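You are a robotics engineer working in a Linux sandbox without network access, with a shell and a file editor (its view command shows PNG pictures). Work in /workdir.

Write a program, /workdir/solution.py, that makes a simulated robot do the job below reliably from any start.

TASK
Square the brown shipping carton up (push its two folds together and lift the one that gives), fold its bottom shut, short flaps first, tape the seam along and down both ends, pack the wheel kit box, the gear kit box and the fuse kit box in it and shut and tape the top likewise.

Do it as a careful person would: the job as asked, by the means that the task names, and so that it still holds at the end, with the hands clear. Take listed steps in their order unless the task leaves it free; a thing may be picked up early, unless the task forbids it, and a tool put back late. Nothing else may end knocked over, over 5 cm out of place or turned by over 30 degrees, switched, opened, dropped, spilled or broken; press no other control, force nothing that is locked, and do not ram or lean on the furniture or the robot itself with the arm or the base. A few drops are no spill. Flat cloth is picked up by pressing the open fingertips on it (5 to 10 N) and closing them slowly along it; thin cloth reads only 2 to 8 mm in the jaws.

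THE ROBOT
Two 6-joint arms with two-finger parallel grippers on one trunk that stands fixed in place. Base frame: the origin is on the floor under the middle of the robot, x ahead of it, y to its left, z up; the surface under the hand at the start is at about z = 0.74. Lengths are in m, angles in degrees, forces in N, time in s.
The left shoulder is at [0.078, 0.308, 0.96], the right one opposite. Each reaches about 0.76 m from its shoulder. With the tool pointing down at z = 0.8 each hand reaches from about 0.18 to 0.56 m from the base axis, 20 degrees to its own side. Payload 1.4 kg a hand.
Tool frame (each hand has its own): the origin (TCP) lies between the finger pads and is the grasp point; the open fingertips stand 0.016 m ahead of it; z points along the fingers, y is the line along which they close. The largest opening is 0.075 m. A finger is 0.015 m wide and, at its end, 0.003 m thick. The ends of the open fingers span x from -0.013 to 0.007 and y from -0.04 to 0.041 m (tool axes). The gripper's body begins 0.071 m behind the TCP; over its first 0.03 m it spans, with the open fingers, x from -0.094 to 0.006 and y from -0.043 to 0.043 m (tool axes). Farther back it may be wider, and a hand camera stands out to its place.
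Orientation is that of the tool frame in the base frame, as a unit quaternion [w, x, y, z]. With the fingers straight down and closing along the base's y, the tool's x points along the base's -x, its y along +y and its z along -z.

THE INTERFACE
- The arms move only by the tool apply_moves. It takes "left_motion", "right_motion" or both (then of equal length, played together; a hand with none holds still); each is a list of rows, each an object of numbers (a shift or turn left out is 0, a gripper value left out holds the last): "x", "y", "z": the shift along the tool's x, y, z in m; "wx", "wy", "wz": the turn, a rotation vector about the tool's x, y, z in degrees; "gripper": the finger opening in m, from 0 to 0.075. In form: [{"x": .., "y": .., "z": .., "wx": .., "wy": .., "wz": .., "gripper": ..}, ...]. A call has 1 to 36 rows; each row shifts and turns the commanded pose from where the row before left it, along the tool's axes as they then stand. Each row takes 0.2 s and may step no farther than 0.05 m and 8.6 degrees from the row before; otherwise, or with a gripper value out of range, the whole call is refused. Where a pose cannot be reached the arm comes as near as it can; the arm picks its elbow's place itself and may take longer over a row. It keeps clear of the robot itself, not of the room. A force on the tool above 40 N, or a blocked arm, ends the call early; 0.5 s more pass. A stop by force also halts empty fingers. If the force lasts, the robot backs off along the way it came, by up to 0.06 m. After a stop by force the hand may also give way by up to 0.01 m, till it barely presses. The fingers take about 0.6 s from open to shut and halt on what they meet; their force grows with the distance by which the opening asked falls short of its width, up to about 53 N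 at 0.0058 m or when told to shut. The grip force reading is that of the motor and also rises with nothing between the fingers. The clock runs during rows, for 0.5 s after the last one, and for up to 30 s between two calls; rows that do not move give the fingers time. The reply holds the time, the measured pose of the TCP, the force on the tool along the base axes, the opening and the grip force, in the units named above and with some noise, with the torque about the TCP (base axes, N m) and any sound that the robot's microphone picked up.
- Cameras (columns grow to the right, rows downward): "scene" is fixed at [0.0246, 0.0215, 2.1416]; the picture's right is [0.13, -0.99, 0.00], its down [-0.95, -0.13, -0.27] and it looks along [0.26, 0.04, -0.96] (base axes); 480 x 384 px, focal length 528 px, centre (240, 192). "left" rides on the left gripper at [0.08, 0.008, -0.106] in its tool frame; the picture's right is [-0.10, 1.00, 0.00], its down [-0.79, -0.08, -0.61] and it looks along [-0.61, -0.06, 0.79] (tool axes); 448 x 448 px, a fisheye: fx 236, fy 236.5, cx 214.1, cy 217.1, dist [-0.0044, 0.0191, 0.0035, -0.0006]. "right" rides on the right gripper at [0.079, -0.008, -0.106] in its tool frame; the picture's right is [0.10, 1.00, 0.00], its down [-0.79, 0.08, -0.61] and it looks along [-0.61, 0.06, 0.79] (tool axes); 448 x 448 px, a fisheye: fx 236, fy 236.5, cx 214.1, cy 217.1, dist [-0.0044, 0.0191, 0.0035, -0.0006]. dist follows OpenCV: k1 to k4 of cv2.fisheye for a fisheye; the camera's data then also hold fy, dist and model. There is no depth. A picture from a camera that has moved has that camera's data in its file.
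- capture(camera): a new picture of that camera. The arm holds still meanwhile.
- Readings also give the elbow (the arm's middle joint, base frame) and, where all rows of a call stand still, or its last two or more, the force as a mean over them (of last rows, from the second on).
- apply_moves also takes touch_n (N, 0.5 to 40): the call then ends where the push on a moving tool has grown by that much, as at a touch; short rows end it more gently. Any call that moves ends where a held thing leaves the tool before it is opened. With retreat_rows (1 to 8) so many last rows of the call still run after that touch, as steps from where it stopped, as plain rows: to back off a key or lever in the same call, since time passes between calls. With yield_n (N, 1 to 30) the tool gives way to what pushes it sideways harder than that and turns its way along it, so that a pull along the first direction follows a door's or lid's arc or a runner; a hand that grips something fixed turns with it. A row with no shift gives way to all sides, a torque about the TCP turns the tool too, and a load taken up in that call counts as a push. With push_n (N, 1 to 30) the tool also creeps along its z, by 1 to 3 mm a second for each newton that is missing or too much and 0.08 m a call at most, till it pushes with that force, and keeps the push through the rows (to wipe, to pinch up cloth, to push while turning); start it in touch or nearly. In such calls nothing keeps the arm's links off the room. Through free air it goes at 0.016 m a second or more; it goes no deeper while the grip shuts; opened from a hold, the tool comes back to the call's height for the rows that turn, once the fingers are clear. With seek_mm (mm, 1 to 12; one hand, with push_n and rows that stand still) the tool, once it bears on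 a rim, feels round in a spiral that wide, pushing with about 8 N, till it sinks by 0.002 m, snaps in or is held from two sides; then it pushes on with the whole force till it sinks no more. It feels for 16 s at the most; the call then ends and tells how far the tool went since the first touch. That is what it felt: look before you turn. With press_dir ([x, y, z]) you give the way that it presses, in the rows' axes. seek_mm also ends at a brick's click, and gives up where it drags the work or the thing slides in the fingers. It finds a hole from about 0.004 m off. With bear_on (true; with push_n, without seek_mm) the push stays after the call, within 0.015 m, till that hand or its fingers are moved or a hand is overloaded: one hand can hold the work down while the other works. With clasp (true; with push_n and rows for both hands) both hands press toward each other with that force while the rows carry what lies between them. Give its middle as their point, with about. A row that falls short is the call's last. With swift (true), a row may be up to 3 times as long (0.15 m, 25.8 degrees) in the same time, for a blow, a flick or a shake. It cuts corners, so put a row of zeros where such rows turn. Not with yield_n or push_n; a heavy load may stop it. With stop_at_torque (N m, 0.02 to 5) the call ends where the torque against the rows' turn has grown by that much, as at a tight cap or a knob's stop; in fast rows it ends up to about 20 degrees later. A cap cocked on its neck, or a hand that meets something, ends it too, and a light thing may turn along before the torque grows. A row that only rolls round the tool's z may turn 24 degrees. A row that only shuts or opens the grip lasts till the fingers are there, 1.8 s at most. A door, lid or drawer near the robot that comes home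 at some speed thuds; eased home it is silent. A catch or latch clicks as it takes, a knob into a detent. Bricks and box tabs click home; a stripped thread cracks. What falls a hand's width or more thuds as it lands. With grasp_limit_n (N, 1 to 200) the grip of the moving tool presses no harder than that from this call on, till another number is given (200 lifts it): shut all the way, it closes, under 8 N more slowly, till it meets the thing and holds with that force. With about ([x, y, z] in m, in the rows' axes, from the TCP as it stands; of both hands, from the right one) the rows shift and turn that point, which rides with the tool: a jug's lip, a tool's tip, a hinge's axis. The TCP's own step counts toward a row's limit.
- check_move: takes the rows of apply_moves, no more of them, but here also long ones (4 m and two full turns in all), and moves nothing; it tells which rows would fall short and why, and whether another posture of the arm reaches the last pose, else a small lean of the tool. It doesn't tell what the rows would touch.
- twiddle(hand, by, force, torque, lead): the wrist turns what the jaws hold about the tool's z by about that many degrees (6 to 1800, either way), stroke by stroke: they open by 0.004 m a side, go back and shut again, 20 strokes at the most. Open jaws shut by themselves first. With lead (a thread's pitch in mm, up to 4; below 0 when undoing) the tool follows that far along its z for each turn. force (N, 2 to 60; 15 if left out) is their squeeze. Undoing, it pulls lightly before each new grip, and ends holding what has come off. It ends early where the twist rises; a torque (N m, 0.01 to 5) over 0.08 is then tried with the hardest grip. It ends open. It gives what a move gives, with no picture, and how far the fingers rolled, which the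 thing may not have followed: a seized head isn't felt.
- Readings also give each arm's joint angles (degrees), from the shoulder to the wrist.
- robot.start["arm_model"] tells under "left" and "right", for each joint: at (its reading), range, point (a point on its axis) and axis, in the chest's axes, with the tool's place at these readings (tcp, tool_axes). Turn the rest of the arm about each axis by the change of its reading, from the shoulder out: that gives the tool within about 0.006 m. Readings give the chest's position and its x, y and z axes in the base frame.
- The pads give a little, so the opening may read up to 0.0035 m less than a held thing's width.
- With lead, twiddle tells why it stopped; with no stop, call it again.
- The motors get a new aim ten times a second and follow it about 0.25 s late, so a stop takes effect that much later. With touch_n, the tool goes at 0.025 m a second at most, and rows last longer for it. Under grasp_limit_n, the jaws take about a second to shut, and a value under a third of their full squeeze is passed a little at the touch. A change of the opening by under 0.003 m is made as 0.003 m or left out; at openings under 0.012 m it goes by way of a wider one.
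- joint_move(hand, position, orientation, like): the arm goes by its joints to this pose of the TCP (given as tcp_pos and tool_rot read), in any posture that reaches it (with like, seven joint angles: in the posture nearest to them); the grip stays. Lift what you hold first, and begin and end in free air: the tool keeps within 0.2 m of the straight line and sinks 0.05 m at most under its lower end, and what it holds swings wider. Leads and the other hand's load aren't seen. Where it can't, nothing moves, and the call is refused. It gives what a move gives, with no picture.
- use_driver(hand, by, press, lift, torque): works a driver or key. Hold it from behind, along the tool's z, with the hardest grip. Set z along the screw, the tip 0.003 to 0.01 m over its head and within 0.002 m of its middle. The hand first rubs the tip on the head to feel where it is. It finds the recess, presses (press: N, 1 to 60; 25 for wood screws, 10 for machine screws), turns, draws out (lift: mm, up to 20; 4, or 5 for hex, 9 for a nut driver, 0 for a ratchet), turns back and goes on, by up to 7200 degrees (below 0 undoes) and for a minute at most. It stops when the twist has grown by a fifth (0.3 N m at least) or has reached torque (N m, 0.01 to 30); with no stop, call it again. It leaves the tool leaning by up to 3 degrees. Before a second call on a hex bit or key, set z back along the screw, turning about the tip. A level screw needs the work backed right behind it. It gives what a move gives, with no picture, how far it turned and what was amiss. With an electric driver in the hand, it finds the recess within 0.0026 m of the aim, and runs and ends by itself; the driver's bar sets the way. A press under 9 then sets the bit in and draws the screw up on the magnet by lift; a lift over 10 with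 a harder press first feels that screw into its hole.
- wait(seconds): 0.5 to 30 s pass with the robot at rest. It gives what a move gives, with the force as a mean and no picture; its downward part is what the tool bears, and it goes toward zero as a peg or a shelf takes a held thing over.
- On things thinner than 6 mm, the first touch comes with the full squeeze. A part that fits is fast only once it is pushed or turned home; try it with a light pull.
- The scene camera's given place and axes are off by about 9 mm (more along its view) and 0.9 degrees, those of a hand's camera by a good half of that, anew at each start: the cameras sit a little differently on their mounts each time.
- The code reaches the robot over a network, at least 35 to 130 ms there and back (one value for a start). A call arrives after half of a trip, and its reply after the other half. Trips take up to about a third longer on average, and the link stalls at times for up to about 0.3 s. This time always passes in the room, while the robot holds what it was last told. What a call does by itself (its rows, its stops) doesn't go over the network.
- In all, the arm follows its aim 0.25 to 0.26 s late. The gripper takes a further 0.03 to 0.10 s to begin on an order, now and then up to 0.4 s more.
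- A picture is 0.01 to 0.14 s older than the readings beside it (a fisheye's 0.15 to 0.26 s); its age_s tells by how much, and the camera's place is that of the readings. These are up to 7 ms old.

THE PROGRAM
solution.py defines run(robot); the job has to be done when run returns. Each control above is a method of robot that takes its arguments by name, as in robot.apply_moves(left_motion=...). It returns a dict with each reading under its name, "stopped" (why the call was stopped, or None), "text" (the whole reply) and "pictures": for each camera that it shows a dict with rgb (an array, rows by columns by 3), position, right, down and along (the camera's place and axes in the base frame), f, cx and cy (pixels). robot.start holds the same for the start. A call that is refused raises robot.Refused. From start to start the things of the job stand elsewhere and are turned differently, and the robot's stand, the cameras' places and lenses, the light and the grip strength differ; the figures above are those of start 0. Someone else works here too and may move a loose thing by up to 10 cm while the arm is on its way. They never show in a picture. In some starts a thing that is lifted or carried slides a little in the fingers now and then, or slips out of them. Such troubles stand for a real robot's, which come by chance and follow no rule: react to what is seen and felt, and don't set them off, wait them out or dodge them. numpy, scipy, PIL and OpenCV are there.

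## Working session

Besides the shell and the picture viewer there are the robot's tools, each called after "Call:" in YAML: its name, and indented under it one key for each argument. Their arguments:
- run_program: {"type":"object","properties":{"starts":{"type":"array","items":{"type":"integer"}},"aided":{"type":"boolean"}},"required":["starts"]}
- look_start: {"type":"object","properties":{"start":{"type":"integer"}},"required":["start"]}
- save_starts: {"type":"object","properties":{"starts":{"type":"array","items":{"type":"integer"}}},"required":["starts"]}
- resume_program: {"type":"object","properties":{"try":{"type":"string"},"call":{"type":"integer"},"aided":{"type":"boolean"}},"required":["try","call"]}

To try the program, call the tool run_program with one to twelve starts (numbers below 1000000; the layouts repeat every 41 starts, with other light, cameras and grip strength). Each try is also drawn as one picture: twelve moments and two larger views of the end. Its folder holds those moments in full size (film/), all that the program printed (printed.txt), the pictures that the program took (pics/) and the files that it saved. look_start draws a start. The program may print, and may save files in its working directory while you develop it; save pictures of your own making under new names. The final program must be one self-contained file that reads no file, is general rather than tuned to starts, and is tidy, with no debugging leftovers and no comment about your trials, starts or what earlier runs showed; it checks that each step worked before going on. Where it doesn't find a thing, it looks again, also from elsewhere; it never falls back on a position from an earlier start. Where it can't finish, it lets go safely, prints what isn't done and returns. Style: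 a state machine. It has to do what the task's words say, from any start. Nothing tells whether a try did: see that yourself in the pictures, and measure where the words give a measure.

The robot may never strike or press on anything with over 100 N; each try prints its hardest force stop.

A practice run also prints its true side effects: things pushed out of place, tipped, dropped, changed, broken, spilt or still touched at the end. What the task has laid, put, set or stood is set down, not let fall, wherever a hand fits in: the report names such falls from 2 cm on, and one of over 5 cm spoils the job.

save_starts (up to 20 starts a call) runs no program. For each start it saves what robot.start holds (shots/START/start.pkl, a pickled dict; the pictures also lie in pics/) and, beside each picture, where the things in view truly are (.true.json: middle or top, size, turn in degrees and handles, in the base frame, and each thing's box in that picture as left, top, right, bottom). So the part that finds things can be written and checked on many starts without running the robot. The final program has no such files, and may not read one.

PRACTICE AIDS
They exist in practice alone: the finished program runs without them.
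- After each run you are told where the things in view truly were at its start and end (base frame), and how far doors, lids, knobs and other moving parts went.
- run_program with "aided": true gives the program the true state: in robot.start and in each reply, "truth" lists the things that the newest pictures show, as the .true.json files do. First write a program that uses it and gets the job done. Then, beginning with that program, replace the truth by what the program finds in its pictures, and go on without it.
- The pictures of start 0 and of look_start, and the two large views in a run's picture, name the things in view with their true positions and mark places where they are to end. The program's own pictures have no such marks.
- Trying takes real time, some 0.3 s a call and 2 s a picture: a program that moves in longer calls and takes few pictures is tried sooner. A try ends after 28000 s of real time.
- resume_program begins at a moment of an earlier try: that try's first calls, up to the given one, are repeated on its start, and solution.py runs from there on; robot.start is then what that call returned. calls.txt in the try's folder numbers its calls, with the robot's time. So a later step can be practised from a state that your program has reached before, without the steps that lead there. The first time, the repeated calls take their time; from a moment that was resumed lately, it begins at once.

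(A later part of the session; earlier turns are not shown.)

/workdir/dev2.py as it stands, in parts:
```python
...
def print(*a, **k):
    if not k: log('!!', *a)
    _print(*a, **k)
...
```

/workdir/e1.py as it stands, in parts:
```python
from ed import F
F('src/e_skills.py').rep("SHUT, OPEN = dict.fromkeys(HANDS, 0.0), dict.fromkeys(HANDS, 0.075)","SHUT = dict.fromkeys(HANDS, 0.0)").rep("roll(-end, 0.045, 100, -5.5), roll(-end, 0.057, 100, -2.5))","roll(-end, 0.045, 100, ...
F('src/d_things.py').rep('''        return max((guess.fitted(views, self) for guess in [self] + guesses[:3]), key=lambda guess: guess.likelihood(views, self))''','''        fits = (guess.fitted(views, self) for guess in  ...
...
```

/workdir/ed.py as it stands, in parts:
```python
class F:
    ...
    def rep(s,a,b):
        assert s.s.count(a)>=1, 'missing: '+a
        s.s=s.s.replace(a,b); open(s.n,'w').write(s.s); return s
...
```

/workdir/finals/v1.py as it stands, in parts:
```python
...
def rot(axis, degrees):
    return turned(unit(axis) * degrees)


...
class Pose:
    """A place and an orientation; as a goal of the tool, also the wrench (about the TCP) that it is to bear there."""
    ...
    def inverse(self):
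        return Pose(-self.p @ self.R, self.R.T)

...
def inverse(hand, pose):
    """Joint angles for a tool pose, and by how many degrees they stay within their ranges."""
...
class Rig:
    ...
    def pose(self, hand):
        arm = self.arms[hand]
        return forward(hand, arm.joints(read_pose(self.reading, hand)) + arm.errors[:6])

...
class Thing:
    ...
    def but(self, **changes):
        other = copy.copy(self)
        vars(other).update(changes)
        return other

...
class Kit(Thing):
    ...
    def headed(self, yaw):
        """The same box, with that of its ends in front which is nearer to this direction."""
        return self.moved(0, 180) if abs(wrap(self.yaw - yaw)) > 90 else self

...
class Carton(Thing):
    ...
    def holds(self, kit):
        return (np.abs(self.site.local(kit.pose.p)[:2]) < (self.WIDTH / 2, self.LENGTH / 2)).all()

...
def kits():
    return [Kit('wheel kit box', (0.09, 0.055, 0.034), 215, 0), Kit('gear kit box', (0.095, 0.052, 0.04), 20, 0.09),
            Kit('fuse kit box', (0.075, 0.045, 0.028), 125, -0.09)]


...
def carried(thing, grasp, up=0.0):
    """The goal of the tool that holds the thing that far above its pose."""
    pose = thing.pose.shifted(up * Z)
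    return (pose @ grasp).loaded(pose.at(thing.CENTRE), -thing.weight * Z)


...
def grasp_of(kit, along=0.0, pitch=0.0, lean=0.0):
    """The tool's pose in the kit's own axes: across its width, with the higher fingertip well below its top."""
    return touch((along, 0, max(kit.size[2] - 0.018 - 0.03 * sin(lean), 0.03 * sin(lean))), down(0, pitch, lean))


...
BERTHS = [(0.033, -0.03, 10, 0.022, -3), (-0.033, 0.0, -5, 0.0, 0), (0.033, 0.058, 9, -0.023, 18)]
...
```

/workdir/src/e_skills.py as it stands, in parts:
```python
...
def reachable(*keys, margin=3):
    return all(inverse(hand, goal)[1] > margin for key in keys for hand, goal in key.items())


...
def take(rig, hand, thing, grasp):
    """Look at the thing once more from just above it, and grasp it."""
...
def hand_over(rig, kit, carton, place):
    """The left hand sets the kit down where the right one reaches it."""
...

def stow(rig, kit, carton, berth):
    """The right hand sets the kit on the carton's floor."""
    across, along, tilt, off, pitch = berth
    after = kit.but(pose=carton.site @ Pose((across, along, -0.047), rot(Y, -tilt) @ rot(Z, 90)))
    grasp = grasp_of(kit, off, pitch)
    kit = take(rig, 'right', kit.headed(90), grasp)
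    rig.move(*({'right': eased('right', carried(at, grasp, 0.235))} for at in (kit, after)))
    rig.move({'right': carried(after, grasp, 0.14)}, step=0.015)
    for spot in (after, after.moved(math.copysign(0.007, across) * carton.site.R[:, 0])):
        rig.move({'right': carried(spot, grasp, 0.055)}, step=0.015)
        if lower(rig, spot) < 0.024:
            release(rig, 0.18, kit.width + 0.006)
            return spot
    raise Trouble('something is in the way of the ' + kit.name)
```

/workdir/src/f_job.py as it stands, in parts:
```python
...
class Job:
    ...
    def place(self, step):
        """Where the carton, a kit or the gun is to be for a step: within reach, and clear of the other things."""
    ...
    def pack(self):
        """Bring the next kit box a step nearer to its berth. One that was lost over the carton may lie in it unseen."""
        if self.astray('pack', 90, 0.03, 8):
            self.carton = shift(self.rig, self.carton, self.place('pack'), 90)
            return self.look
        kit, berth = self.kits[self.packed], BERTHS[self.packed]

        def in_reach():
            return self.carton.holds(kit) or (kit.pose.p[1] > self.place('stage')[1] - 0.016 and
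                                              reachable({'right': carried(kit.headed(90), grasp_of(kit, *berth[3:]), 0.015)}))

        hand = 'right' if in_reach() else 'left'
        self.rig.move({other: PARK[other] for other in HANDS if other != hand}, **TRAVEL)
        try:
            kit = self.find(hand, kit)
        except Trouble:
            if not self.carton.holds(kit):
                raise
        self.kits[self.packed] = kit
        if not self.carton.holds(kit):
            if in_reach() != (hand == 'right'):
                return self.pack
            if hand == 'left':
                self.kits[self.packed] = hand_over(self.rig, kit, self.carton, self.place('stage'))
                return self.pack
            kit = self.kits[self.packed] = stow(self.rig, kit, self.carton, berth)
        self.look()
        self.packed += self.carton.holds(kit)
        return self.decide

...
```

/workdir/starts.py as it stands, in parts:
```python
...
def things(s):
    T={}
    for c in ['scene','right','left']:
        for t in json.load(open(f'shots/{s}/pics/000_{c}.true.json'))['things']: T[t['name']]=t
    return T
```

View /workdir/runs/076_start150/film.png

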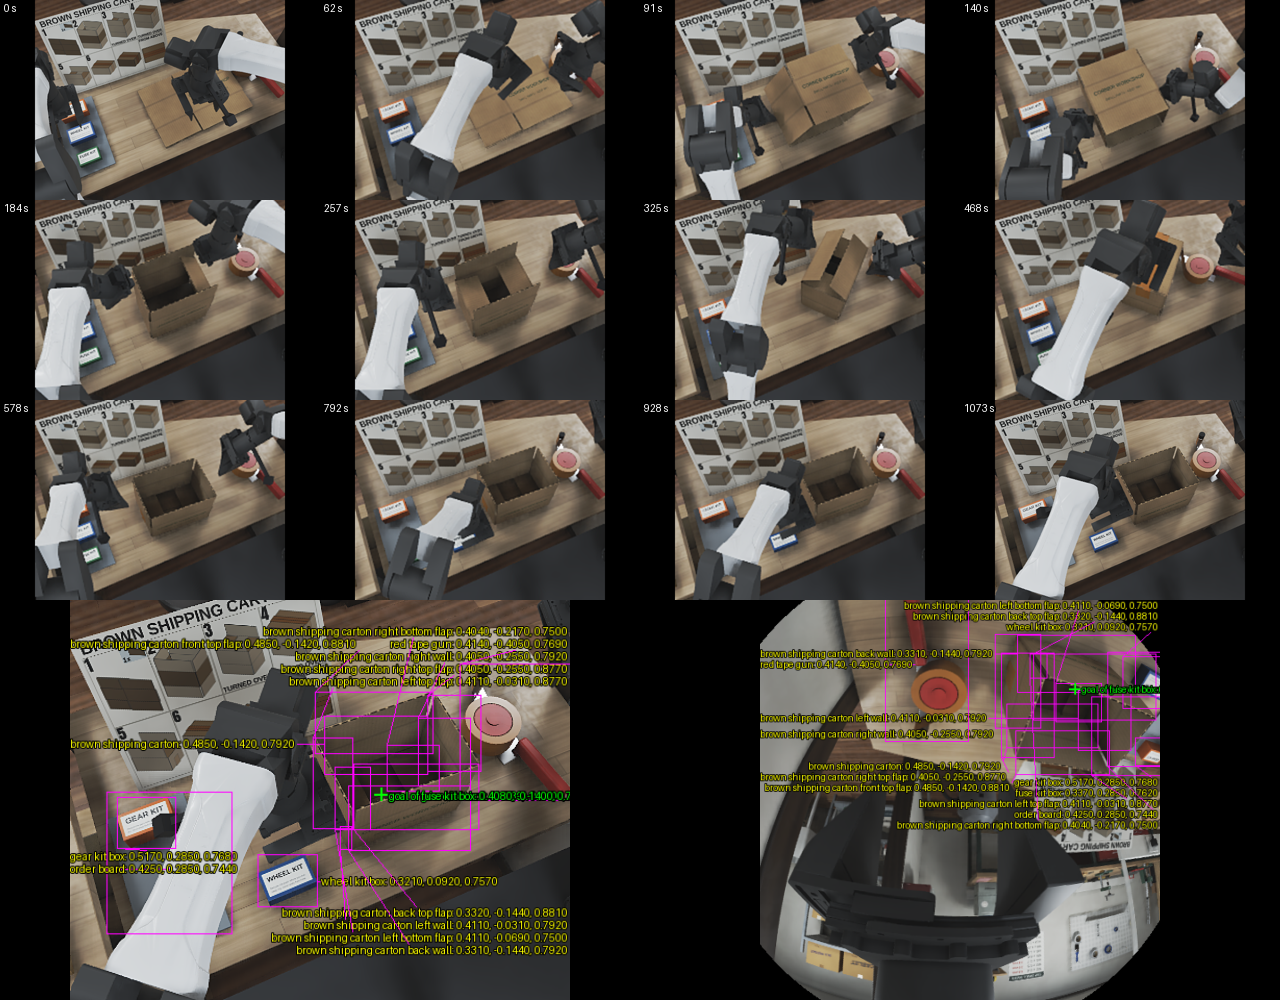

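```bash
cd /workdir; cat dry2.py
```

```text
"""kinematic dry run of the job over layouts: reach and clearance per skill"""
import sys, pickle, glob, inspect, starts
for _f in sorted(glob.glob('src/?_*.py')): exec(compile(open(_f).read(),_f,'exec'))
exec(open('geo3.py').read().replace('0.043,z,0.004','0.040,z,0.003'))
SK=('drag','slide','prise','square','tumble','shift','crease','overfold','hold_shut','move_gun','take_gun','tape','hand_over','stow','look','find','survey','pack','inspect')
class Stub:
    def __init__(s,n): s.start=pickle.load(open('shots/%d/start.pkl'%n,'rb'))
def where():
    f=sys._getframe(2)
    while f:
        if f.f_code.co_name in SK:
            name='%s:%d'%(f.f_code.co_name,f.f_lineno)
            if f.f_code.co_name=='look': return name+'<'+where.last
            where.last=f.f_code.co_name; return name
        f=f.f_back
def gun_pts(P):
    L=[(x,-0.017,0,0.016) for x in (-0.14,-0.11,-0.08,-0.05)]+[(0.036+0.04*cos(a),0.009+0.04*sin(a),z,0.015) for a in range(0,360,45) for z in (-0.012,0.012)]+[(0.14,-0.0505,z,0.012) for z in (-0.015,0.015)]+[(0.12,-0.025,z,0.01) for z in (-0.018,0.018)]
    L=np.array(L); return np.c_[P.at(L[:,:3]),L[:,3]]
def panel_d(P,panels):
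    out=[]
    for q in panels:
        a,b=q[1]-q[0],q[3]-q[0]; R=np.column_stack([unit(a),unit(b),unit(np.cross(a,b))])
        out.append(boxd(P,q.mean(0),np.array([np.linalg.norm(a)/2,np.linalg.norm(b)/2,0.0015]),R).min())
    return min(out)
def note(kind,v,extra=''):
    k=(note.at,kind)
    if k not in OUT or v<OUT[k][0]: OUT[k]=(v,extra+'/t%d'%JOB.carton.turns)
def orders(self,goals):
    out=[self.order]; note.at=where()
    for g in goals:
        q,m=inverse(self.hand,g); lim=np.minimum(q-JOINT_RANGE[:,0],JOINT_RANGE[:,1]-q)
        note('reach '+self.hand[0],m,'J%d'%(lim.argmin()+1) if lim.min()<=m+1e-9 else 'len'); out.append(Order(g,q,np.zeros(6),g))
    return out
def send(self,orders,options):
    note.at=where(); S=self.secs=getattr(self,'secs',0)+0.6+0.2*len(next(iter(orders.values())))
    free=sys._getframe(1).f_locals['arc'] or note.at.startswith(('stow','hand_over'))
    C=JOB.carton.pose.at(JOB.carton.panels())+0.004*Z
    for row in zip(*orders.values()):
        for h,o in zip(orders,row): self.arms[h].order=o
        P={h:arm_pts(h,inverse(h,a.order.goal)[0],a.opening if a.opening else HELD.get(h,0))+[0,0,0.004,0] for h,a in self.arms.items()}
        G=None
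        if HELD.get('gun') is not None: G=gun_pts(self.goal('right')@HELD['gun'].inverse())+[0,0,0.004,0]
        for h in orders:
            obs=dict(OBS); 
            if JOB.packed==3 or note.at.startswith(('hand_over','pack')): obs.pop('kits')
            d,k=clear(np.delete(P[h],[0,11],0),obs); note('room '+h[0],1000*d,k)
            if free: note('free '+h[0],1000*panel_d(P[h],C))
            if note.at.startswith('overfold'): note('carton long '+h[0],1000*panel_d(P[h],C[[1,3,5,7,9,11]]))
            if note.at.startswith('crease'):
                L=sys._getframe(2).f_locals; e,w=JOB.carton.upper(L['side']); skip=[w,4+4*e+w] if h==L['hand'] else [(w+2)%4]
                note('carton flaps %s%s'%(h[0],L['side'][:2].astype(int)),*min((1000*panel_d(P[h],C[k:k+1]),'p%d'%k) for k in range(12) if k not in skip))
            if G is None: note('gun '+h[0],1000*apart(P[h],gun_pts(JOB.gun.pose)+[0,0,0.004,0])) if 'gun' not in note.at and not note.at.startswith('tape') else 0
        if G is not None:
            obs=dict(OBS); obs.pop('table')
            if JOB.packed==3: obs.pop('kits')
            d,k=clear(np.vstack([G,G[:3]]),obs); note('gunroom',1000*d,k); note('gunleft',1000*apart(G,P['left']))
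            if free: note('guncarton',1000*panel_d(G,C))
        if note.at.startswith(('shift','tumble','look')): note('cartonroom',*(lambda d,k:(1000*d,k))(*clear(np.c_[C.reshape(-1,3),np.zeros(48)],{k:v for k,v in OBS.items() if k!='table' and (k!='kits' or JOB.packed<3)})))
        note('arms',1000*apart(P['left'],P['right']))
        S={h:(lambda g,q:arm_pts(h,q-sum(bending(h,q,g.wrench)),a.opening))(a.order.goal,inverse(h,a.order.goal)[0]) for h,a in self.arms.items()}
        note('cmd',1000*apart(S['left'],S['right']))
def grip(self,hand,opening,limit=200):
    self.arms[hand].opening=opening; f=sys._getframe(1)
    if f.f_code.co_name=='take' and not opening:
        HELD[hand]=f.f_locals['thing'].width
        if isinstance(f.f_locals['thing'],Gun): HELD['gun']=f.f_locals['grasp']
    elif opening: HELD.pop('gun',None); HELD.pop(hand,None)
    return HELD.get(hand,opening)
grasp_seen=lambda rig:rig.held[2]; Arm.orders=orders; Rig.send=send; Rig.grip=grip; Rig.wait=lambda s,t:setattr(s,'secs',s.secs+t); Rig.view=lambda s,h:None
Thing.refined=Carton.refined=Thing.checked=Kit.checked=lambda s,*a,**k:s.but(fit=1)
Rig.pose=lambda s,h:s.goal(h); Rig.width=lambda s,h:HELD.get(h,0); Carton.bare_spots=lambda s,v:0; _tape=tape
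class Heard(list):
    def __contains__(s,k): return True
def tape(rig,c): rig.heard=Heard(); _tape(rig,c)
def survey(self):
    for pair in zip(*SURVEY.values()): self.rig.move({hand: forward(hand, np.array(q, float)) for hand, q in zip(HANDS, pair)}, **TRAVEL)
    self.mat=np.r_[W,0]; return self.look
Job.survey=survey
LIM={'free':22,'cartonroom':10,'reach':2,'room':8,'carton':4,'gun':8,'gunroom':10,'gunleft':30,'guncarton':10,'arms':15,'cmd':40}
def one(n):
    global OUT,JOB,OBS,HELD,W
    T=starts.things(n); W=T['wheel kit box']['centre'][:2]; OBS=room(W); OUT={}; HELD={}; JOB=Job(Stub(n))
    c=T['brown shipping carton back wall']; u=rot(Z,-90)@c['axis']; rnd=np.random.default_rng(n)
    JOB.carton=JOB.carton.moved((np.array(c['centre'])+0.075*u)*[1,1,0],azimuth(u)-90)
    g=T.get('red tape gun',dict(centre=[W[0]+rnd.uniform(0,0.08),W[1]-rnd.uniform(0.69,0.74),0],yaw=rnd.uniform(-5,25))); JOB.gun=JOB.gun.moved(np.array(g['centre'])*[1,1,0],g['yaw'])
    JOB.kits=[k.moved(np.array(T[k.name]['centre'])*[1,1,0],-90) for k in JOB.kits]
    state=JOB.survey; k=0
    try:
        while state and k<300: state=state(); k+=1
        if k==300: OUT[('loop','reach')]=(-99,'')
    except (Trouble,StopIteration) as e: OUT[(repr(e),'reach')]=(-99,'')
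    return n,W,JOB.rig.secs,{k:v for k,v in OUT.items() if v[0]<LIM[k[1].split()[0]]}
if __name__=='__main__':
    N=list(range(40)) if sys.argv[1]=='all' else [int(a) for a in sys.argv[1].split(',')]
    ALL=collections.defaultdict(list); secs=[]
    for n,W,t,bad in multiprocessing.Pool(2).imap(one,N):
        secs.append(t)
        for k,v in bad.items(): ALL[k].append((v[0],n,v[1]))
    print('secs',min(secs),max(secs))
    for k,L in ALL.items():
        if len(sys.argv)>2 and not re.match(sys.argv[2],k[0]): continue
        L.sort(); print('%-24s %-9s n=%d '%(*k,len(L)),' '.join('s%d:%.0f%s'%(n,v,e) for v,n,e in L[:4]))
```

```bash
cd /workdir; cat src/d_things.py
```

```text
# ---------------------------------------------------------------- the things

TABLE = 0.736  # its height in the arms' own measure


def ring(corners):
    return np.stack([corners, np.roll(corners, -1, 0)], 1)


def rectangle(length, width, z):
    return np.array([(a * length / 2, b * width / 2, z) for a, b in ((1, 1), (1, -1), (-1, -1), (-1, 1))])


def circle(x, y, z, radius):
    return ring(np.array([(x, y, z) + radius * heading(a) for a in range(0, 360, 15)]))


def dotted(lines, spacing):
    """Points along the lines, and the lines' directions there."""
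    counts = np.maximum(np.round(np.linalg.norm(lines[:, 1] - lines[:, 0], axis=1) / spacing).astype(int), 1)
    share = np.concatenate([(np.arange(n) + 0.5) / n for n in counts])[:, None]
    start, end = np.repeat(lines, counts, 0).transpose(1, 0, 2)
    return start + share * (end - start), unit(end - start)


def hidden(points, eye, panels):
    """Which of the points lie behind one of the panels (four corners each) as seen from the eye."""
    corner, a, b = panels[:, 0], panels[:, 1] - panels[:, 0], panels[:, 3] - panels[:, 0]
    axes = np.linalg.inv(np.stack([a, b, unit(np.cross(a, b))], -1))
    near, far = np.einsum('mij,mj->mi', axes, eye - corner), np.einsum('mij,nmj->nmi', axes, points[:, None] - corner)
    crossed = (near[:, 2] * far[..., 2] < 0) & (np.abs(far[..., 2]) > 0.002)
    hit = near + (far - near) * (near[:, 2] / (near[:, 2] - far[..., 2] + 1e-12))[..., None]
    return (crossed & (np.abs(hit[..., :2] - 0.5) < 0.5).all(-1)).any(1)


def peaks(scores, apart, count):
    tops = np.argwhere(scores == ndimage.maximum_filter(scores, apart))
    return tops[np.argsort(-scores[tuple(tops.T)])[:count]]


class Thing:
    """Something with a pose, edges (lines) that pictures show and faces (panels) that hide them, in its own axes.

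    screens are other things' faces that may hide it.
    support tells how well the last pictures bore it out in all, and fit for each spot; it is seen from a fit of `sure` on.
    """
    spacing, period, sure, screens = 0.006, 360, 0.22, np.zeros((0, 4, 3))

    def __init__(self, pose):
        self.pose, self.support, self.fit = pose, 0.0, 0.0

    def but(self, **changes):
        other = copy.copy(self)
        vars(other).update(changes)
        return other

    def moved(self, by, turn=0.0):
        return self.but(pose=Pose(self.pose.p + by, rot(Z, turn) @ self.pose.R))

    @property
    def yaw(self):
        return azimuth(self.pose.R[:, 0])

    def panels(self):
        return np.zeros((0, 4, 3))

    def unhidden(self, points, view):
        return ~hidden(points, view.pose.p, np.vstack([self.pose.at(self.panels()), self.screens]))

    def seen(self, view):
        """The points of its edges that face the camera, and their directions."""
        points, directions = dotted(self.pose.at(self.lines()), self.spacing)
        free = self.unhidden(points, view)
        return points[free], directions[free]

    def evidence(self, views, rough=False):
        """The support that the pictures give its edges, and how much of them they show; no spot counts twice."""
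        total = np.zeros(2)
        for view in views:
            points, directions = self.seen(view)
            at, way, _ = view.crossing(points, directions)
            weight = view.shows(points) / np.exp(-cdist(at.T, at.T, 'sqeuclidean') / 18).sum(1)
            total += weight @ view.sample(way, at, rough), weight.sum()
        return total

    def rated(self, views):
        support, shown = self.evidence(views)
        support *= self.likeness(views)
        return self.but(support=support, fit=support / max(shown, 20))

    def likeness(self, views):
        return 1.0

    def nearby(self, views, step, shifts, turn, turns, rough=True, count=1):
        """Itself at the best peaks in a grid of places and turns around where it is."""
        offsets, angles = np.arange(-shifts, shifts + 1) * step, np.arange(-turns, turns + 1) * turn
        grid = np.stack(np.meshgrid(offsets, offsets, 0, indexing='ij'), -1)
        scores = np.zeros((len(angles), len(offsets), len(offsets)))
        for view in views:
            points, directions = self.seen(view)
            for layer, R in zip(scores, (rot(Z, angle) for angle in angles)):
                layer += view.support(self.pose.p + (points - self.pose.p) @ R.T, directions @ R.T, grid, rough).sum(-1)
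        return [self.moved(grid[i, j, 0], angles[k]) for k, i, j in peaks(scores, 5, count)]

    def snapped(self, views, reach, swing):
        """Itself, moved on the table to where its edges lie on those of the pictures."""
        turn = math.degrees(0.004 / np.linalg.norm(self.lines()[..., :2], axis=-1).max())
        [thing] = self.nearby(views, 0.004, round(reach / 0.004), turn, round(swing / turn))
        [thing] = thing.nearby(views, 0.0015, 3, turn / 3, 3, False)
        return thing.nearby(views, 0.0005, 2, turn / 9, 2, False)[0].rated(views)

    def candidates(self, views, count):
        """The places on the table that its level edges fit best."""
        cell = 0.004
        cells = np.stack(np.meshgrid(np.arange(0.15, 0.8, cell), np.arange(-0.85, 0.45, cell), [0], indexing='ij'), -1)
        cells = cells[:, :, 0]
        ways = np.array([heading(way * 180 / WAYS) for way in range(WAYS)])[:, None]

        @functools.cache
        def plan(z):
            total, count = np.zeros((WAYS,) + cells.shape[:2], np.float32), 1
            for view in views:
                shown = view.shows(cells + z * Z) & (np.linalg.norm(cells + z * Z - view.pose.p, axis=-1) < 0.55)
                total[:, shown] += view.support(cells[shown] + z * Z, ways, rough=True)
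                count = count + shown
            return np.pad(total / count, [(0, 0), (64, 64), (64, 64)]).astype(np.float32)

        points, directions = dotted(self.pose.at(self.outline()), 1.5 * self.spacing)
        angles = np.arange(0, self.period, math.degrees(0.006 / np.linalg.norm((points - self.pose.p)[:, :2], axis=1).max()))
        scores = np.zeros((len(angles),) + cells.shape[:2], np.float32)
        for score, angle in zip(scores, angles):
            spots = 64 + np.round((points - self.pose.p) @ rot(Z, angle).T / cell).astype(int)
            for (i, j, _), z, direction in zip(spots, np.round(points[:, 2] / 0.003) * 0.003, directions):
                way = round((azimuth(direction) + angle) * WAYS / 180) % WAYS
                score += plan(z)[way, i:i + score.shape[0], j:j + score.shape[1]]
        return [self.moved((cells[i, j] - self.pose.p) * [1, 1, 0], angles[k]) for k, i, j in peaks(scores, 7, count)]

    def outline(self):
        return self.lines()

    def found(self, views):
        return best(thing.snapped(views, 0.004, 3) for thing in self.candidates(views, 5))

    def refined(self, views):
        return self.snapped(views, 0.024, 10)

    def checked(self, views):
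        return self.snapped(views, 0.008, 4)

    def near(self, other, distance, turn):
        return (np.linalg.norm((self.pose.p - other.pose.p)[:2]) < distance
                and abs(wrap(self.yaw - other.yaw, self.period)) < turn)


def best(things):
    return max(things, key=lambda thing: thing.support)


class Kit(Thing):
    """A small box with a white label on its top; its pose is that of its foot, its seat its place in the row on the mat."""
    spacing, period, squeeze, weight, rise, CENTRE = 0.005, 180, 22, 1.0, 0.15, (0, 0, 0)

    def __init__(self, name, size, hue, seat):
        super().__init__(Pose([0, 0, TABLE + 0.008], np.eye(3)))
        self.name, self.size, self.width, self.hue, self.seat = name, size, size[1], hue, seat * X

    def outline(self):
        length, width, height = self.size
        return np.vstack([ring(rectangle(length - rim, width - rim, height)) for rim in (0, 0.009)])

    def lines(self):
        top, foot = rectangle(*self.size), rectangle(*self.size[:2], 0)
        return np.vstack([self.outline(), ring(foot), np.stack([foot, top], 1)])

    def panels(self):
        top, foot = ring(rectangle(*self.size)), ring(rectangle(*self.size[:2], 0))
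        return np.vstack([np.hstack([top, foot[:, ::-1]]), top[None, :, 0]])

    def headed(self, yaw):
        """The same box, with that of its ends in front which is nearer to this direction."""
        return self.moved(0, 180) if abs(wrap(self.yaw - yaw)) > 90 else self

    def checked(self, views):
        """From close by, a small error in height shows as one in size, so the height is let vary for the fit."""
        fits = (self.moved(rise * Z).snapped(views, 0.008, 4) for rise in np.arange(-0.015, 0.004, 0.003))
        seen = max(fits, key=lambda kit: kit.fit)
        return seen.moved((self.pose.p - seen.pose.p) * Z)

    def likeness(self, views):
        """Grows with the share of its top's rim that has its colour, in the light that its white label shows."""
        length, width, height = self.size
        rim, label = (dotted(self.pose.at(ring(rectangle(length - inset, width - inset, height))), self.spacing)[0]
                      for inset in (0.004, 0.02))
        tints = [np.zeros((1, 3))]
        for view in views:
            colours, whites = (view.colours(spots[view.shows(spots) & self.unhidden(spots, view)]) for spots in (rim, label))
            if len(whites):
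                tints.append(colours / (np.percentile(whites, 85, 0) + 1))
        hue, saturation, _ = cv2.cvtColor(np.vstack(tints)[None].astype(np.float32), cv2.COLOR_RGB2HSV)[0].T
        return 0.2 + np.mean((np.abs(wrap(hue - self.hue)) < 30) & (saturation > 0.25))


class Gun(Thing):
    """The tape gun on its side: x runs from the handle to the nose, and the origin is at the handle's height."""
    ROLL, ROLLER, GRIP, CENTRE = (0.037, 0.01, 0.02), (0.14, -0.0505, -0.002), (-0.05, -0.017, 0), (0.015, 0, 0)
    name, sure, width, squeeze, weight, rise, on_edge = 'tape gun', 0.28, 0.023, 200, 4.3, 0.075, False

    def __init__(self):
        super().__init__(Pose([0, 0, TABLE + 0.029], np.eye(3)))

    def lines(self):
        if not self.on_edge:
            handle = ring(rectangle(0.129, 0.02, 0.012)) + (-0.0875, -0.017, 0)
            return np.vstack([handle] + [circle(*self.ROLL, radius) for radius in (0.054, 0.037)])
        rims = np.vstack([circle(*self.ROLL[:2], z, 0.054)[:12] for z in (0.02, -0.024)])
        handle = ring(rectangle(0.129, 0.024, 0)) @ rot(X, 90) + (-0.0875, -0.007, 0)
        return Pose(0.014 * Z, rot(Y, -7) @ rot(X, 90)).at(np.vstack([handle, rims]))

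    def refined(self, views):
        """After a slip it may stand on its edge, with the side that it should lie on to its left."""
        seen = Thing.refined(self.but(on_edge=False), views)
        guesses = self.but(on_edge=True).nearby(views, 0.006, 15, 5, 14, count=5) if seen.fit < self.sure else []
        return best([seen] + [guess.checked(views) for guess in guesses])


class Carton(Thing):
    """A tube of four walls with a flap at either end of each: x runs along it, z to its bottom end.

    spread is the angle between the front and the left wall (90 when square); flaps[end][wall] are the flaps' angles
    inward, for the ends (bottom, top) and the walls (left, back, right, front); tapes is the number of taped ends.
    """
    name, spacing = 'carton', 0.008
    LENGTH, WIDTH, FLAP, CARD = 0.22, 0.15, 0.075, 0.003
    HINGE = (0.047, 0.051, 0.047, 0.051)
    LEEWAY, WEIGHTS = np.array([15, 15, 4, 6, 4, 12, 12, 12, 12]), np.array([3, 3, 8, 3, 5, 2, 2, 2, 2])

    def __init__(self):
        super().__init__(Pose([0, 0, TABLE + 0.0065], np.column_stack([Y, -Z, -X])))
        self.spread, self.flaps, self.tapes = 2.0, np.zeros((2, 4)), 0

    def base(self, wall):
        """The middle of a wall, the direction along it and its outward normal, in the carton's axes."""
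        across, along = self.WIDTH / 2 * heading(self.spread), self.LENGTH / 2 * X
        corners = [along + across, along - across, -along - across, -along + across]
        a, b = corners[wall], corners[(wall + 1) % 4]
        normal = np.cross(Z, unit(b - a))
        return (a + b) / 2 + self.CARD / 2 * normal, (b - a) / 2, normal

    def wall(self, wall):
        middle, half, _ = self.base(wall)
        rise = self.HINGE[wall] * Z
        return middle + np.array([-half - rise, half - rise, half + rise, -half + rise])

    def flap(self, end, wall):
        middle, half, normal = self.base(wall)
        out, angle = (1 - 2 * end) * Z, self.flaps[end, wall]
        half, leaf = half - self.CARD * unit(half), self.FLAP * (cos(angle) * out - sin(angle) * normal)
        return middle + self.HINGE[wall] * out + np.array([-half, half, half + leaf, -half + leaf])

    def panels(self):
        return np.array([self.wall(w) for w in range(4)] + [self.flap(e, w) for e in range(2) for w in range(4)])

    def lines(self):
        if self.spread < 10:
            return self.outline()
        panels = self.panels()
        long = panels[5:5 + 4 * self.tapes:2]
        return np.vstack([panels[:4, 1:3], 0.3 * long[:, :2] + 0.7 * long[:, :1:-1]] + [ring(flap) for flap in panels[4:]])

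    def outline(self):
        """Of the flat carton: the upper layer."""
        return np.vstack([self.wall(0)[None, 1:3]] + [ring(self.flap(e, w)) for e in range(2) for w in range(2)])

    @property
    def site(self):
        """Level axes at its centre, with y along it to the robot's left."""
        return Pose(self.pose.p, rot(Z, wrap(self.yaw - 90, 180)))

    @property
    def foot(self):
        """The same axes on the table, under the middle of the front wall."""
        return Pose(self.pose.at(self.base(3)[0]) * [1, 1, 0] + TABLE * Z, self.site.R)

    @property
    def turns(self):
        """Quarter turns from lying on the front wall: 1 is bottom up, 3 upright."""
        return round(math.atan2(self.pose.R[2, 2], -self.pose.R[2, 1]) / (math.pi / 2)) % 4

    def upper(self, side):
        """The index of the upper flap on that side (a direction in the axes of its site)."""
        return self.turns // 2, int(np.argmax([self.pose.R @ self.base(w)[2] @ self.site.R @ side for w in range(4)]))

    def bends(self, *sides):
        return [self.flaps[self.upper(side)] for side in sides]

    def folded(self, angle, *indices):
        flaps = self.flaps.copy()
        for index in indices:
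            flaps[index] = angle
        return self.but(flaps=flaps)

    def sealed(self, ends):
        return self.folded(90, slice(ends)).but(tapes=ends)

    def opened(self, spread):
        """Itself at another spread, with the front wall where it is."""
        other = self.but(spread=spread)
        return other.moved(self.pose.R @ (self.base(3)[0] - other.base(3)[0]))

    def placed(self, place, yaw):
        return self.moved(np.r_[np.asarray(place)[:2] - self.pose.p[:2], 0], wrap(yaw - self.yaw, 180))

    def tipped(self, degrees):
        """Itself, turned about its length so that the side toward the robot rises."""
        return self.but(pose=Pose(self.pose.p, rot(self.site.R[:, 1], degrees) @ self.pose.R)).rested()

    def rested(self):
        """Itself, lifted or lowered to touch the table."""
        return self.moved((TABLE + self.CARD / 2 - self.pose.at(self.panels())[..., 2].min()) * Z)

    def varied(self, change):
        """Itself, changed in place (three values, mm), direction, spread and upper flaps (degrees)."""
        other = self.moved(change[:3] / 1000, change[3])
        if self.spread < 10:
            return other
        flaps = self.flaps.copy()
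        flaps[self.turns // 2] += change[5:] * (self.turns % 2)
        other = other.but(spread=np.clip(self.spread + change[4], 12, 135), flaps=flaps)
        return other.moved((other.rested().pose.p - self.rested().pose.p) * Z)

    def change_from(self, other):
        return np.r_[1000 * (self.pose.p - other.pose.p)[:2], 1000 * (self.pose.p - self.rested().pose.p)[2],
                     wrap(self.yaw - other.yaw), self.spread - other.spread, (self.flaps - other.flaps)[self.turns // 2]]

    def likelihood(self, views, expected, rough=False):
        return self.evidence(views, rough)[0] - self.WEIGHTS @ np.log1p((self.change_from(expected) / self.LEEWAY) ** 2)

    def drawn_in(self, views, expected, width):
        """One step toward the edges that the pictures show within `width` pixels of its own."""
        points, directions = dotted(self.pose.at(self.lines()), self.spacing)
        others = [dotted(other.pose.at(other.lines()), self.spacing)[0] for other in map(self.varied, 0.1 * np.eye(9))]
        offsets, change = np.linspace(-width, width, 4 * width + 1)[:, None], self.change_from(expected)
        pull = 10 * self.WEIGHTS / (self.LEEWAY ** 2 + change ** 2)
        normal, target = np.diag(pull + 0.02), -pull * change
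        for view in views:
            free = self.unhidden(points, view) & view.shows(points)
            at, way, across = view.crossing(points[free], directions[free])
            support = view.sample(way, at[:, None] + offsets * across[:, None])
            odds = np.exp(6 * support - 2 * (offsets / width) ** 2)
            miss, weight = (odds * offsets).sum(0) / odds.sum(0), np.maximum((odds * support).sum(0) / odds.sum(0), 0)
            slope = np.array([10 * ((view.project(other[free]) - at) * across).sum(0) for other in others])
            normal, target = normal + (slope * weight) @ slope.T, target + (slope * weight) @ miss
        return self.varied(np.linalg.solve(normal, target))

    def fitted(self, views, expected):
        carton = self
        for width in (6, 4, 3):
            carton = carton.drawn_in(views, expected, width)
        for wall in range(4 if self.turns % 2 else 0):
            bent = [carton.folded(angle, (self.turns // 2, wall)) for angle in range(-6, 105, 6)]
            carton = max([carton] + bent, key=lambda c: c.likelihood(views, expected))
        for width in (3, 2, 2):
            carton = carton.drawn_in(views, expected, width)
        return carton.rated(views)

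    def refined(self, views, swing=15):
        guesses = self.nearby(views, 0.008, 14, 3, swing // 3, count=6)
        for change in (-12, 12) if self.spread > 10 else ():
            guesses += self.varied(change * np.eye(9)[4]).nearby(views, 0.008, 4, 3, 4, count=2)
        guesses.sort(key=lambda guess: -guess.likelihood(views, self, True))
        fits = (guess.fitted(views, self) for guess in [self] + guesses[:3])
        return max(fits, key=lambda fit: fit.likelihood(views, self))

    def holds(self, kit):
        return (np.abs(self.site.local(kit.pose.p)[:2]) < (self.WIDTH / 2, self.LENGTH / 2)).all()

    def bare_spots(self, views):
        """How many spots along the seam and down the end walls look like the card beside them: the tape is
        redder than that, or glints where it lies level."""
        spots = [((0, y, 0.054), Z) for y in np.linspace(-0.09, 0.09, 7)]
        spots += [((0, side * 0.113, z), side * Y) for side in (1, -1) for z in (0.036, 0.027, 0.018)]
        contrasts = collections.defaultdict(list)
        for view in views:
            site = self.fitted([view], self).site
            for spot, normal in spots:
                points = site.at(spot + np.outer((-0.015, -0.008, 0.008, 0.015, -0.055, -0.045, 0.045, 0.055), X))
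                if unit(site.local(view.pose.p) - spot) @ normal > 0.08 and view.shows(points).all():
                    light = np.log(view.colours(points) + 5)
                    change = light[:4] - np.median(light[4:], 0)
                    contrasts[spot].append(np.median(np.linalg.norm(change, axis=1) if normal[2] else change @ (X - Z)))
        return sum(max(shown) < 0.115 for shown in contrasts.values())


def kits():
    return [Kit('wheel kit box', (0.09, 0.055, 0.034), 215, 0), Kit('gear kit box', (0.095, 0.052, 0.04), 20, 0.09),
            Kit('fuse kit box', (0.075, 0.045, 0.028), 125, -0.09)]
```

```bash
cd /workdir; export OMP_NUM_THREADS=1; cat > t_reach.py <<'E'
import importlib.util,numpy as np,starts
s=importlib.util.spec_from_file_location('S','finals/v1.py');S=importlib.util.module_from_spec(s);s.loader.exec_module(S)
ks=S.kits()
def m(k,x,y,extra=0):
    kit,berth=ks[k],S.BERTHS[k]
    return S.inverse('right',S.carried(kit.but(pose=S.Pose((x,y,S.TABLE),S.rot(S.Z,90))),S.grasp_of(kit,berth[3],berth[4]+extra),0.015))[1]
def ml(k,x,y):
    kit=ks[k]; at=kit.but(pose=S.Pose((x,y,S.TABLE),S.rot(S.Z,-90)))
    return max(S.inverse('left',S.carried(at,S.grasp_of(kit,0,p,l),0.0))[1] for p in (8,) for l in (0,))
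R=[]
for n in range(40):
    T=starts.things(n); x,y=T['wheel kit box']['centre'][:2]; g=T.get('red tape gun',dict(centre=[0,y-0.69]))['centre'][1]
    cy=max(y-0.44,g+0.26,-0.28); sx=max(x-0.155,0.31)
    R.append((m(0,sx,cy+0.23),'%2d W %.3f %.3f gun %.3f cy %.3f sx %.3f | '%(n,x,y,g,cy,sx)+' '.join('%6.1f'%m(k,sx,cy+d) for k,d in enumerate((0.23,0.235,0.28)))+' | off '+' '.join('%6.1f'%m(k,sx+0.012,cy+d+0.015) for k,d in enumerate((0.23,0.235,0.28)))+' | +9deg '+' '.join('%6.1f'%m(k,sx+0.012,cy+d+0.015,9) for k,d in enumerate((0.23,0.235,0.28)))+' | left %.0f %.0f'%(ml(0,sx,cy+0.23),ml(0,0.27,cy+0.23))))
for r in sorted(R)[:16]: print(r[1])
E
python3 t_reach.py; cat src/b_rig.py
```

```text
10 W 0.475 0.285 gun -0.405 cy -0.145 sx 0.320 |  -10.5   20.8   48.0 | off  -18.4    3.0   39.5 | +9deg   12.8   30.2   54.0 | left 59 49
21 W 0.475 0.285 gun -0.405 cy -0.145 sx 0.320 |  -10.5   20.8   48.0 | off  -18.4    3.0   39.5 | +9deg   12.8   30.2   54.0 | left 59 49
12 W 0.425 0.285 gun -0.405 cy -0.145 sx 0.310 |    1.1   23.3   50.3 | off  -15.2    9.1   42.1 | +9deg   17.2   33.2   56.3 | left 57 49
27 W 0.425 0.285 gun -0.405 cy -0.145 sx 0.310 |    1.1   23.3   50.3 | off  -15.2    9.1   42.1 | +9deg   17.2   33.2   56.3 | left 57 49
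39 W 0.375 0.285 gun -0.405 cy -0.145 sx 0.310 |    1.1   23.3   50.3 | off  -15.2    9.1   42.1 | +9deg   17.2   33.2   56.3 | left 57 49
 8 W 0.525 0.235 gun -0.455 cy -0.195 sx 0.370 |   12.5   25.5   50.9 | off  -15.2   15.7   42.8 | +9deg   21.8   34.7   55.4 | left 50 59
15 W 0.525 0.235 gun -0.455 cy -0.195 sx 0.370 |   12.5   25.5   50.9 | off  -15.2   15.7   42.8 | +9deg   21.8   34.7   55.4 | left 50 59
33 W 0.525 0.235 gun -0.455 cy -0.195 sx 0.370 |   12.5   25.5   50.9 | off  -15.2   15.7   42.8 | +9deg   21.8   34.7   55.4 | left 50 59
 5 W 0.475 0.235 gun -0.455 cy -0.195 sx 0.320 |   25.5   32.6   57.6 | off   19.7   28.3   54.3 | +9deg   35.6   42.0   67.7 | left 56 59
38 W 0.475 0.235 gun -0.455 cy -0.195 sx 0.320 |   25.5   32.6   57.6 | off   19.7   28.3   54.3 | +9deg   35.6   42.0   67.7 | left 56 59
19 W 0.575 0.135 gun -0.555 cy -0.280 sx 0.420 |   26.3   31.7   51.0 | off   20.6   27.3   47.8 | +9deg   33.2   37.9   57.7 | left 21 51
 6 W 0.375 0.235 gun -0.455 cy -0.195 sx 0.310 |   26.8   33.8   58.7 | off   21.4   29.6   55.6 | +9deg   37.0   43.2   69.0 | left 57 59
 7 W 0.425 0.235 gun -0.455 cy -0.195 sx 0.310 |   26.8   33.8   58.7 | off   21.4   29.6   55.6 | +9deg   37.0   43.2   69.0 | left 57 59
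16 W 0.425 0.235 gun -0.455 cy -0.195 sx 0.310 |   26.8   33.8   58.7 | off   21.4   29.6   55.6 | +9deg   37.0   43.2   69.0 | left 57 59
22 W 0.425 0.235 gun -0.455 cy -0.195 sx 0.310 |   26.8   33.8   58.7 | off   21.4   29.6   55.6 | +9deg   37.0   43.2   69.0 | left 57 59
35 W 0.425 0.235 gun -0.455 cy -0.195 sx 0.310 |   26.8   33.8   58.7 | off   21.4   29.6   55.6 | +9deg   37.0   43.2   69.0 | left 57 59


def read_pose(reading, hand):
    w, x, y, z = reading[hand + '_tool_rot']
    return Pose(reading[hand + '_tcp_pos'], Rotation.from_quat([x, y, z, w]).as_matrix())


def picture_pose(picture):
    axes = np.column_stack([picture['right'], picture['down'], picture['along']])
    return Pose(picture['position'], Rotation.from_matrix(axes).as_matrix())


Order = collections.namedtuple('Order', 'sent aim drag goal')


class Arm:
    """Turns goals for the true tool into orders, which lead it by the joints' errors, friction and give."""

    def __init__(self, hand, start):
        self.hand, self.errors, self.opening = hand, np.zeros(12), 0.075
        self.mount = read_pose(start, hand).inverse() @ picture_pose(start['pictures'][hand])
        self.order = None
        self.stand(read_pose(start, hand))

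    def stand(self, sent):
        q = inverse(self.hand, sent)[0]
        self.order = Order(sent, q, np.zeros(6), forward(self.hand, q + self.errors[:6]))

    def joints(self, read):
        """The joint angles behind a reading of the tool, but for the errors of their zeros."""
        q = inverse(self.hand, read)[0]
        return q + bending(self.hand, q, self.order.goal.wrench)[1] - PLAY * self.order.drag

    def orders(self, goals):
        out = [self.order]
        for goal in goals:
            q, margin = inverse(self.hand, goal)
            if margin < -5:
                raise Trouble('the %s hand cannot reach %s' % (self.hand, np.round(goal.p, 2)))
            aim = q - self.errors[:6] - sum(bending(self.hand, q, goal.wrench))
            drag = np.clip(out[-1].drag + (aim - out[-1].aim) / 0.25, -1, 1)
            sent = forward(self.hand, np.clip(aim + (FRICTION + PLAY) * drag - SAG, *JOINT_RANGE.T))
            out.append(Order(sent, aim, drag, goal))
        return out


def steps(a, b, step, turn):
    return max(np.linalg.norm(b.p - a.p) / step, np.linalg.norm(rotvec(a.R.T @ b.R)) / turn)


class Rig:
    """The robot: both arms, their grippers and their cameras."""

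    def __init__(self, robot):
        self.robot, self.reading, self.heard, self.held = robot, robot.start, [], None
        self.arms, self.adrift = {hand: Arm(hand, robot.start) for hand in HANDS}, set()

    def goal(self, hand):
        return self.arms[hand].order.goal

    def pose(self, hand):
        arm = self.arms[hand]
        return forward(hand, arm.joints(read_pose(self.reading, hand)) + arm.errors[:6])

    def width(self, hand):
        return self.reading[hand + '_grip_width']

    def empty(self):
        """Whether the fingers have lost what they held."""
        hand, thing, _ = self.held
        return self.width(hand) < thing.width - 0.008

    def cut(self):
        """Whether the last thing heard of the tape was the blade going through it."""
        return self.heard[-1:] == ['snap']

    def call(self, control, **arguments):
        """A stop leaves both arms' commands where the arms are; one that falls short a little may go on."""
        try:
            self.reading = getattr(self.robot, control)(**arguments)
        except self.robot.Refused as refusal:
            raise Trouble(refusal) from None
        self.heard += re.findall(r'\b(rip|snap)\b', self.reading['text'])
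        shortfalls = re.findall(r'short by ([\d.]+) m and ([\d.]+) degrees', self.reading['text'])
        if shortfalls or self.reading['stopped']:
            self.adrift = set(HANDS)
        if self.reading['stopped']:
            for hand, arm in self.arms.items():
                arm.stand(read_pose(self.reading, hand))
            raise Trouble(self.reading['stopped'])
        if any(float(way) > 0.015 or float(turn) > 6 for way, turn in shortfalls):
            raise Trouble('an arm fell short')

    def path(self, keys, step, turn, arc):
        here = {hand: self.goal(hand) for key in keys for hand in key}
        path = {hand: [] for hand in here}
        for key in keys:
            there = {**here, **key}
            rows = max(max(steps(here[h], there[h], step, turn),
                           np.linalg.norm(there[h].wrench[:3] - here[h].wrench[:3]) / 2, 1) for h in here)
            ends = {h: (inverse(h, here[h])[0], inverse(h, there[h])[0]) for h in here}
            if arc:
                rows = max(rows, *(np.abs(b - a).max() / turn for a, b in ends.values()))
            for t in np.linspace(0, 1, math.ceil(rows) + 1)[1:]:
                for hand, (a, b) in ends.items():
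                    pose = here[hand].toward(there[hand], t)
                    on = forward(hand, a + t * (b - a)) if arc and t < 1 else pose
                    path[hand].append(Pose(on.p, on.R, pose.wrench))
            here = there
        return path

    def move(self, *keys, step=0.025, turn=6.0, arc=False, grip=None, rest=0, **options):
        """Go through the keys ({hand: goal}), straight or (arc) by the joints, and stand for `rest` rows."""
        path = self.path(keys, step, turn, arc)
        plans = {hand: self.arms[hand].orders(goals + goals[-1:] * rest) for hand, goals in path.items()}
        for hand, opening in (grip or {}).items():
            self.arms[hand].opening = opening
        rows = []
        for before, after in itertools.pairwise(zip(*plans.values())):
            parts = math.ceil(max(1, *(steps(a.sent, b.sent, 0.048, 8.3) for a, b in zip(before, after))))
            rows += [[b._replace(sent=a.sent.toward(b.sent, k / parts)) for a, b in zip(before, after)]
                     for k in range(1, parts + 1)]
        size = math.ceil(len(rows) / math.ceil(len(rows) / 36))
        for first in range(0, len(rows), size):
            self.send(dict(zip(plans, zip(*rows[first:first + size]))), options)

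    def send(self, orders, options):
        motion = {}
        for hand, column in orders.items():
            arm, rows = self.arms[hand], []
            for order in column:
                step, arm.order = arm.order.sent.inverse() @ order.sent, order
                numbers = map(float, (*step.p, *rotvec(step.R), arm.opening))
                rows.append(dict(zip(('x', 'y', 'z', 'wx', 'wy', 'wz', 'gripper'), numbers)))
            motion[hand + '_motion'] = rows
        self.call('apply_moves', **motion, **options)

    def regain(self):
        """In free air: send the arms whose commands are in doubt to absolute poses, where the robot finds a way."""
        for hand in sorted(self.adrift):
            sent = self.arms[hand].order.sent
            x, y, z, w = Rotation.from_matrix(sent.R).as_quat().tolist()
            with contextlib.suppress(Trouble):
                self.call('joint_move', hand=hand, position=sent.p.tolist(), orientation=[w, x, y, z])
                self.adrift.remove(hand)

    def grip(self, hand, opening, limit=200):
        self.arms[hand].opening = opening
        self.call('apply_moves', **{hand + '_motion': [{'gripper': opening}]}, grasp_limit_n=limit)
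        return self.width(hand)

    def wait(self, seconds):
        self.call('wait', seconds=seconds)

    def view(self, hand):
        arm, picture = self.arms[hand], self.robot.capture(camera=hand)['pictures'][hand]
        view = View(picture, hand, arm.joints(picture_pose(picture) @ arm.mount.inverse()))
        view.pose = camera_pose(hand, view.q, arm.mount, arm.errors)
        return view
```

```bash
cd /workdir; export OMP_NUM_THREADS=1; cat ed.py; python3 - <<'E'
from ed import F
f=F('src/e_skills.py')
f.rep('''def stow(rig, kit, carton, berth):
    """The right hand sets the kit on the carton's floor."""
    across, along, tilt, off, pitch = berth
    after = kit.but(pose=carton.site @ Pose((across, along, -0.047), rot(Y, -tilt) @ rot(Z, 90)))
    grasp = grasp_of(kit, off, pitch)
    kit = take(rig, 'right', kit.headed(90), grasp)
''','''def stowing_grasp(kit, berth, stage):
    """The right hand's grasp for that berth, if it reaches the kit. At the hand-over place it may lean to do so."""
    way, (off, pitch) = kit.pose.p[:2] - stage, berth[3:]
    grasps = (grasp_of(kit, off, pitch + more) for more in (range(0, 19, 3) if np.linalg.norm(way) < 0.03 else [0]))
    if way[1] > -0.016:
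        return next((g for g in grasps if reachable({'right': carried(kit.headed(90), g)}, margin=9)), None)


def stow(rig, kit, grasp, carton, berth):
    """The right hand sets the kit on the carton's floor, at the only angle at which the gripper fits in there."""
    across, along, tilt, off, pitch = berth
    tool = carton.site @ Pose((across, along, -0.047), rot(Y, -tilt) @ rot(Z, 90)) @ grasp_of(kit, off, pitch)
    after = kit.but(pose=tool @ grasp.inverse())
    kit = take(rig, 'right', kit.headed(90), grasp)
''')
f=F('src/f_job.py')
f.rep('''        kit, berth = self.kits[self.packed], BERTHS[self.packed]

        def in_reach():
            return self.carton.holds(kit) or (kit.pose.p[1] > self.place('stage')[1] - 0.016 and
                                              reachable({'right': carried(kit.headed(90), grasp_of(kit, *berth[3:]), 0.015)}))

        hand = 'right' if in_reach() else 'left'
''','''        kit, berth, stage = self.kits[self.packed], BERTHS[self.packed], self.place('stage')
        hand = 'right' if self.carton.holds(kit) or stowing_grasp(kit, berth, stage) else 'left'
''')
f.rep('''            if in_reach() != (hand == 'right'):
                return self.pack
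            if hand == 'left':
                self.kits[self.packed] = hand_over(self.rig, kit, self.carton, self.place('stage'))
                return self.pack
            kit = self.kits[self.packed] = stow(self.rig, kit, self.carton, berth)
''','''            grasp = stowing_grasp(kit, berth, stage)
            if hand == 'left' and not grasp:
                self.kits[self.packed] = hand_over(self.rig, kit, self.carton, stage)
            if hand == 'left' or not grasp:
                return self.pack
            kit = self.kits[self.packed] = stow(self.rig, kit, grasp, self.carton, berth)
''')
E
time python3 dry2.py all 'stow|hand_over|pack|loop|Trouble|find'
```

```text
class F:
    def __init__(s,name): s.n='/workdir/'+name; s.s=open(s.n).read()
    def rep(s,a,b):
        assert s.s.count(a)>=1, 'missing: '+a
        s.s=s.s.replace(a,b); open(s.n,'w').write(s.s); return s
    def cut(s,a,b,new):
        i=s.s.index(a); j=s.s.index(b,i+1) if b else len(s.s); s.s=s.s[:i]+new+s.s[j:]; open(s.n,'w').write(s.s); return s
secs 835.8000000000052 940.0000000000072
hand_over:443            free l    n=28  s0:17/t3 s26:17/t3 s28:17/t3 s4:17/t3
stow:459                 room r    n=14  s14:7kits/t3 s23:7kits/t3 s28:7kits/t3 s4:7kits/t3
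stow:461                 free r    n=40  s17:14/t3 s6:14/t3 s7:14/t3 s10:14/t3
stow:463                 free r    n=40  s6:-5/t3 s7:-5/t3 s8:-5/t3 s15:-5/t3
stow:464                 free r    n=40  s19:-7/t3 s2:-6/t3 s24:-6/t3 s34:-6/t3
stow:465                 free r    n=40  s1:-3/t3 s3:-3/t3 s5:-3/t3 s6:-3/t3
stow:460                 free r    n=39  s10:7/t3 s21:7/t3 s33:7/t3 s8:7/t3
stow:459                 free r    n=35  s5:8/t3 s13:8/t3 s18:8/t3 s38:8/t3
real	3m52.481s
user	7m38.210s
sys	0m0.168s
```

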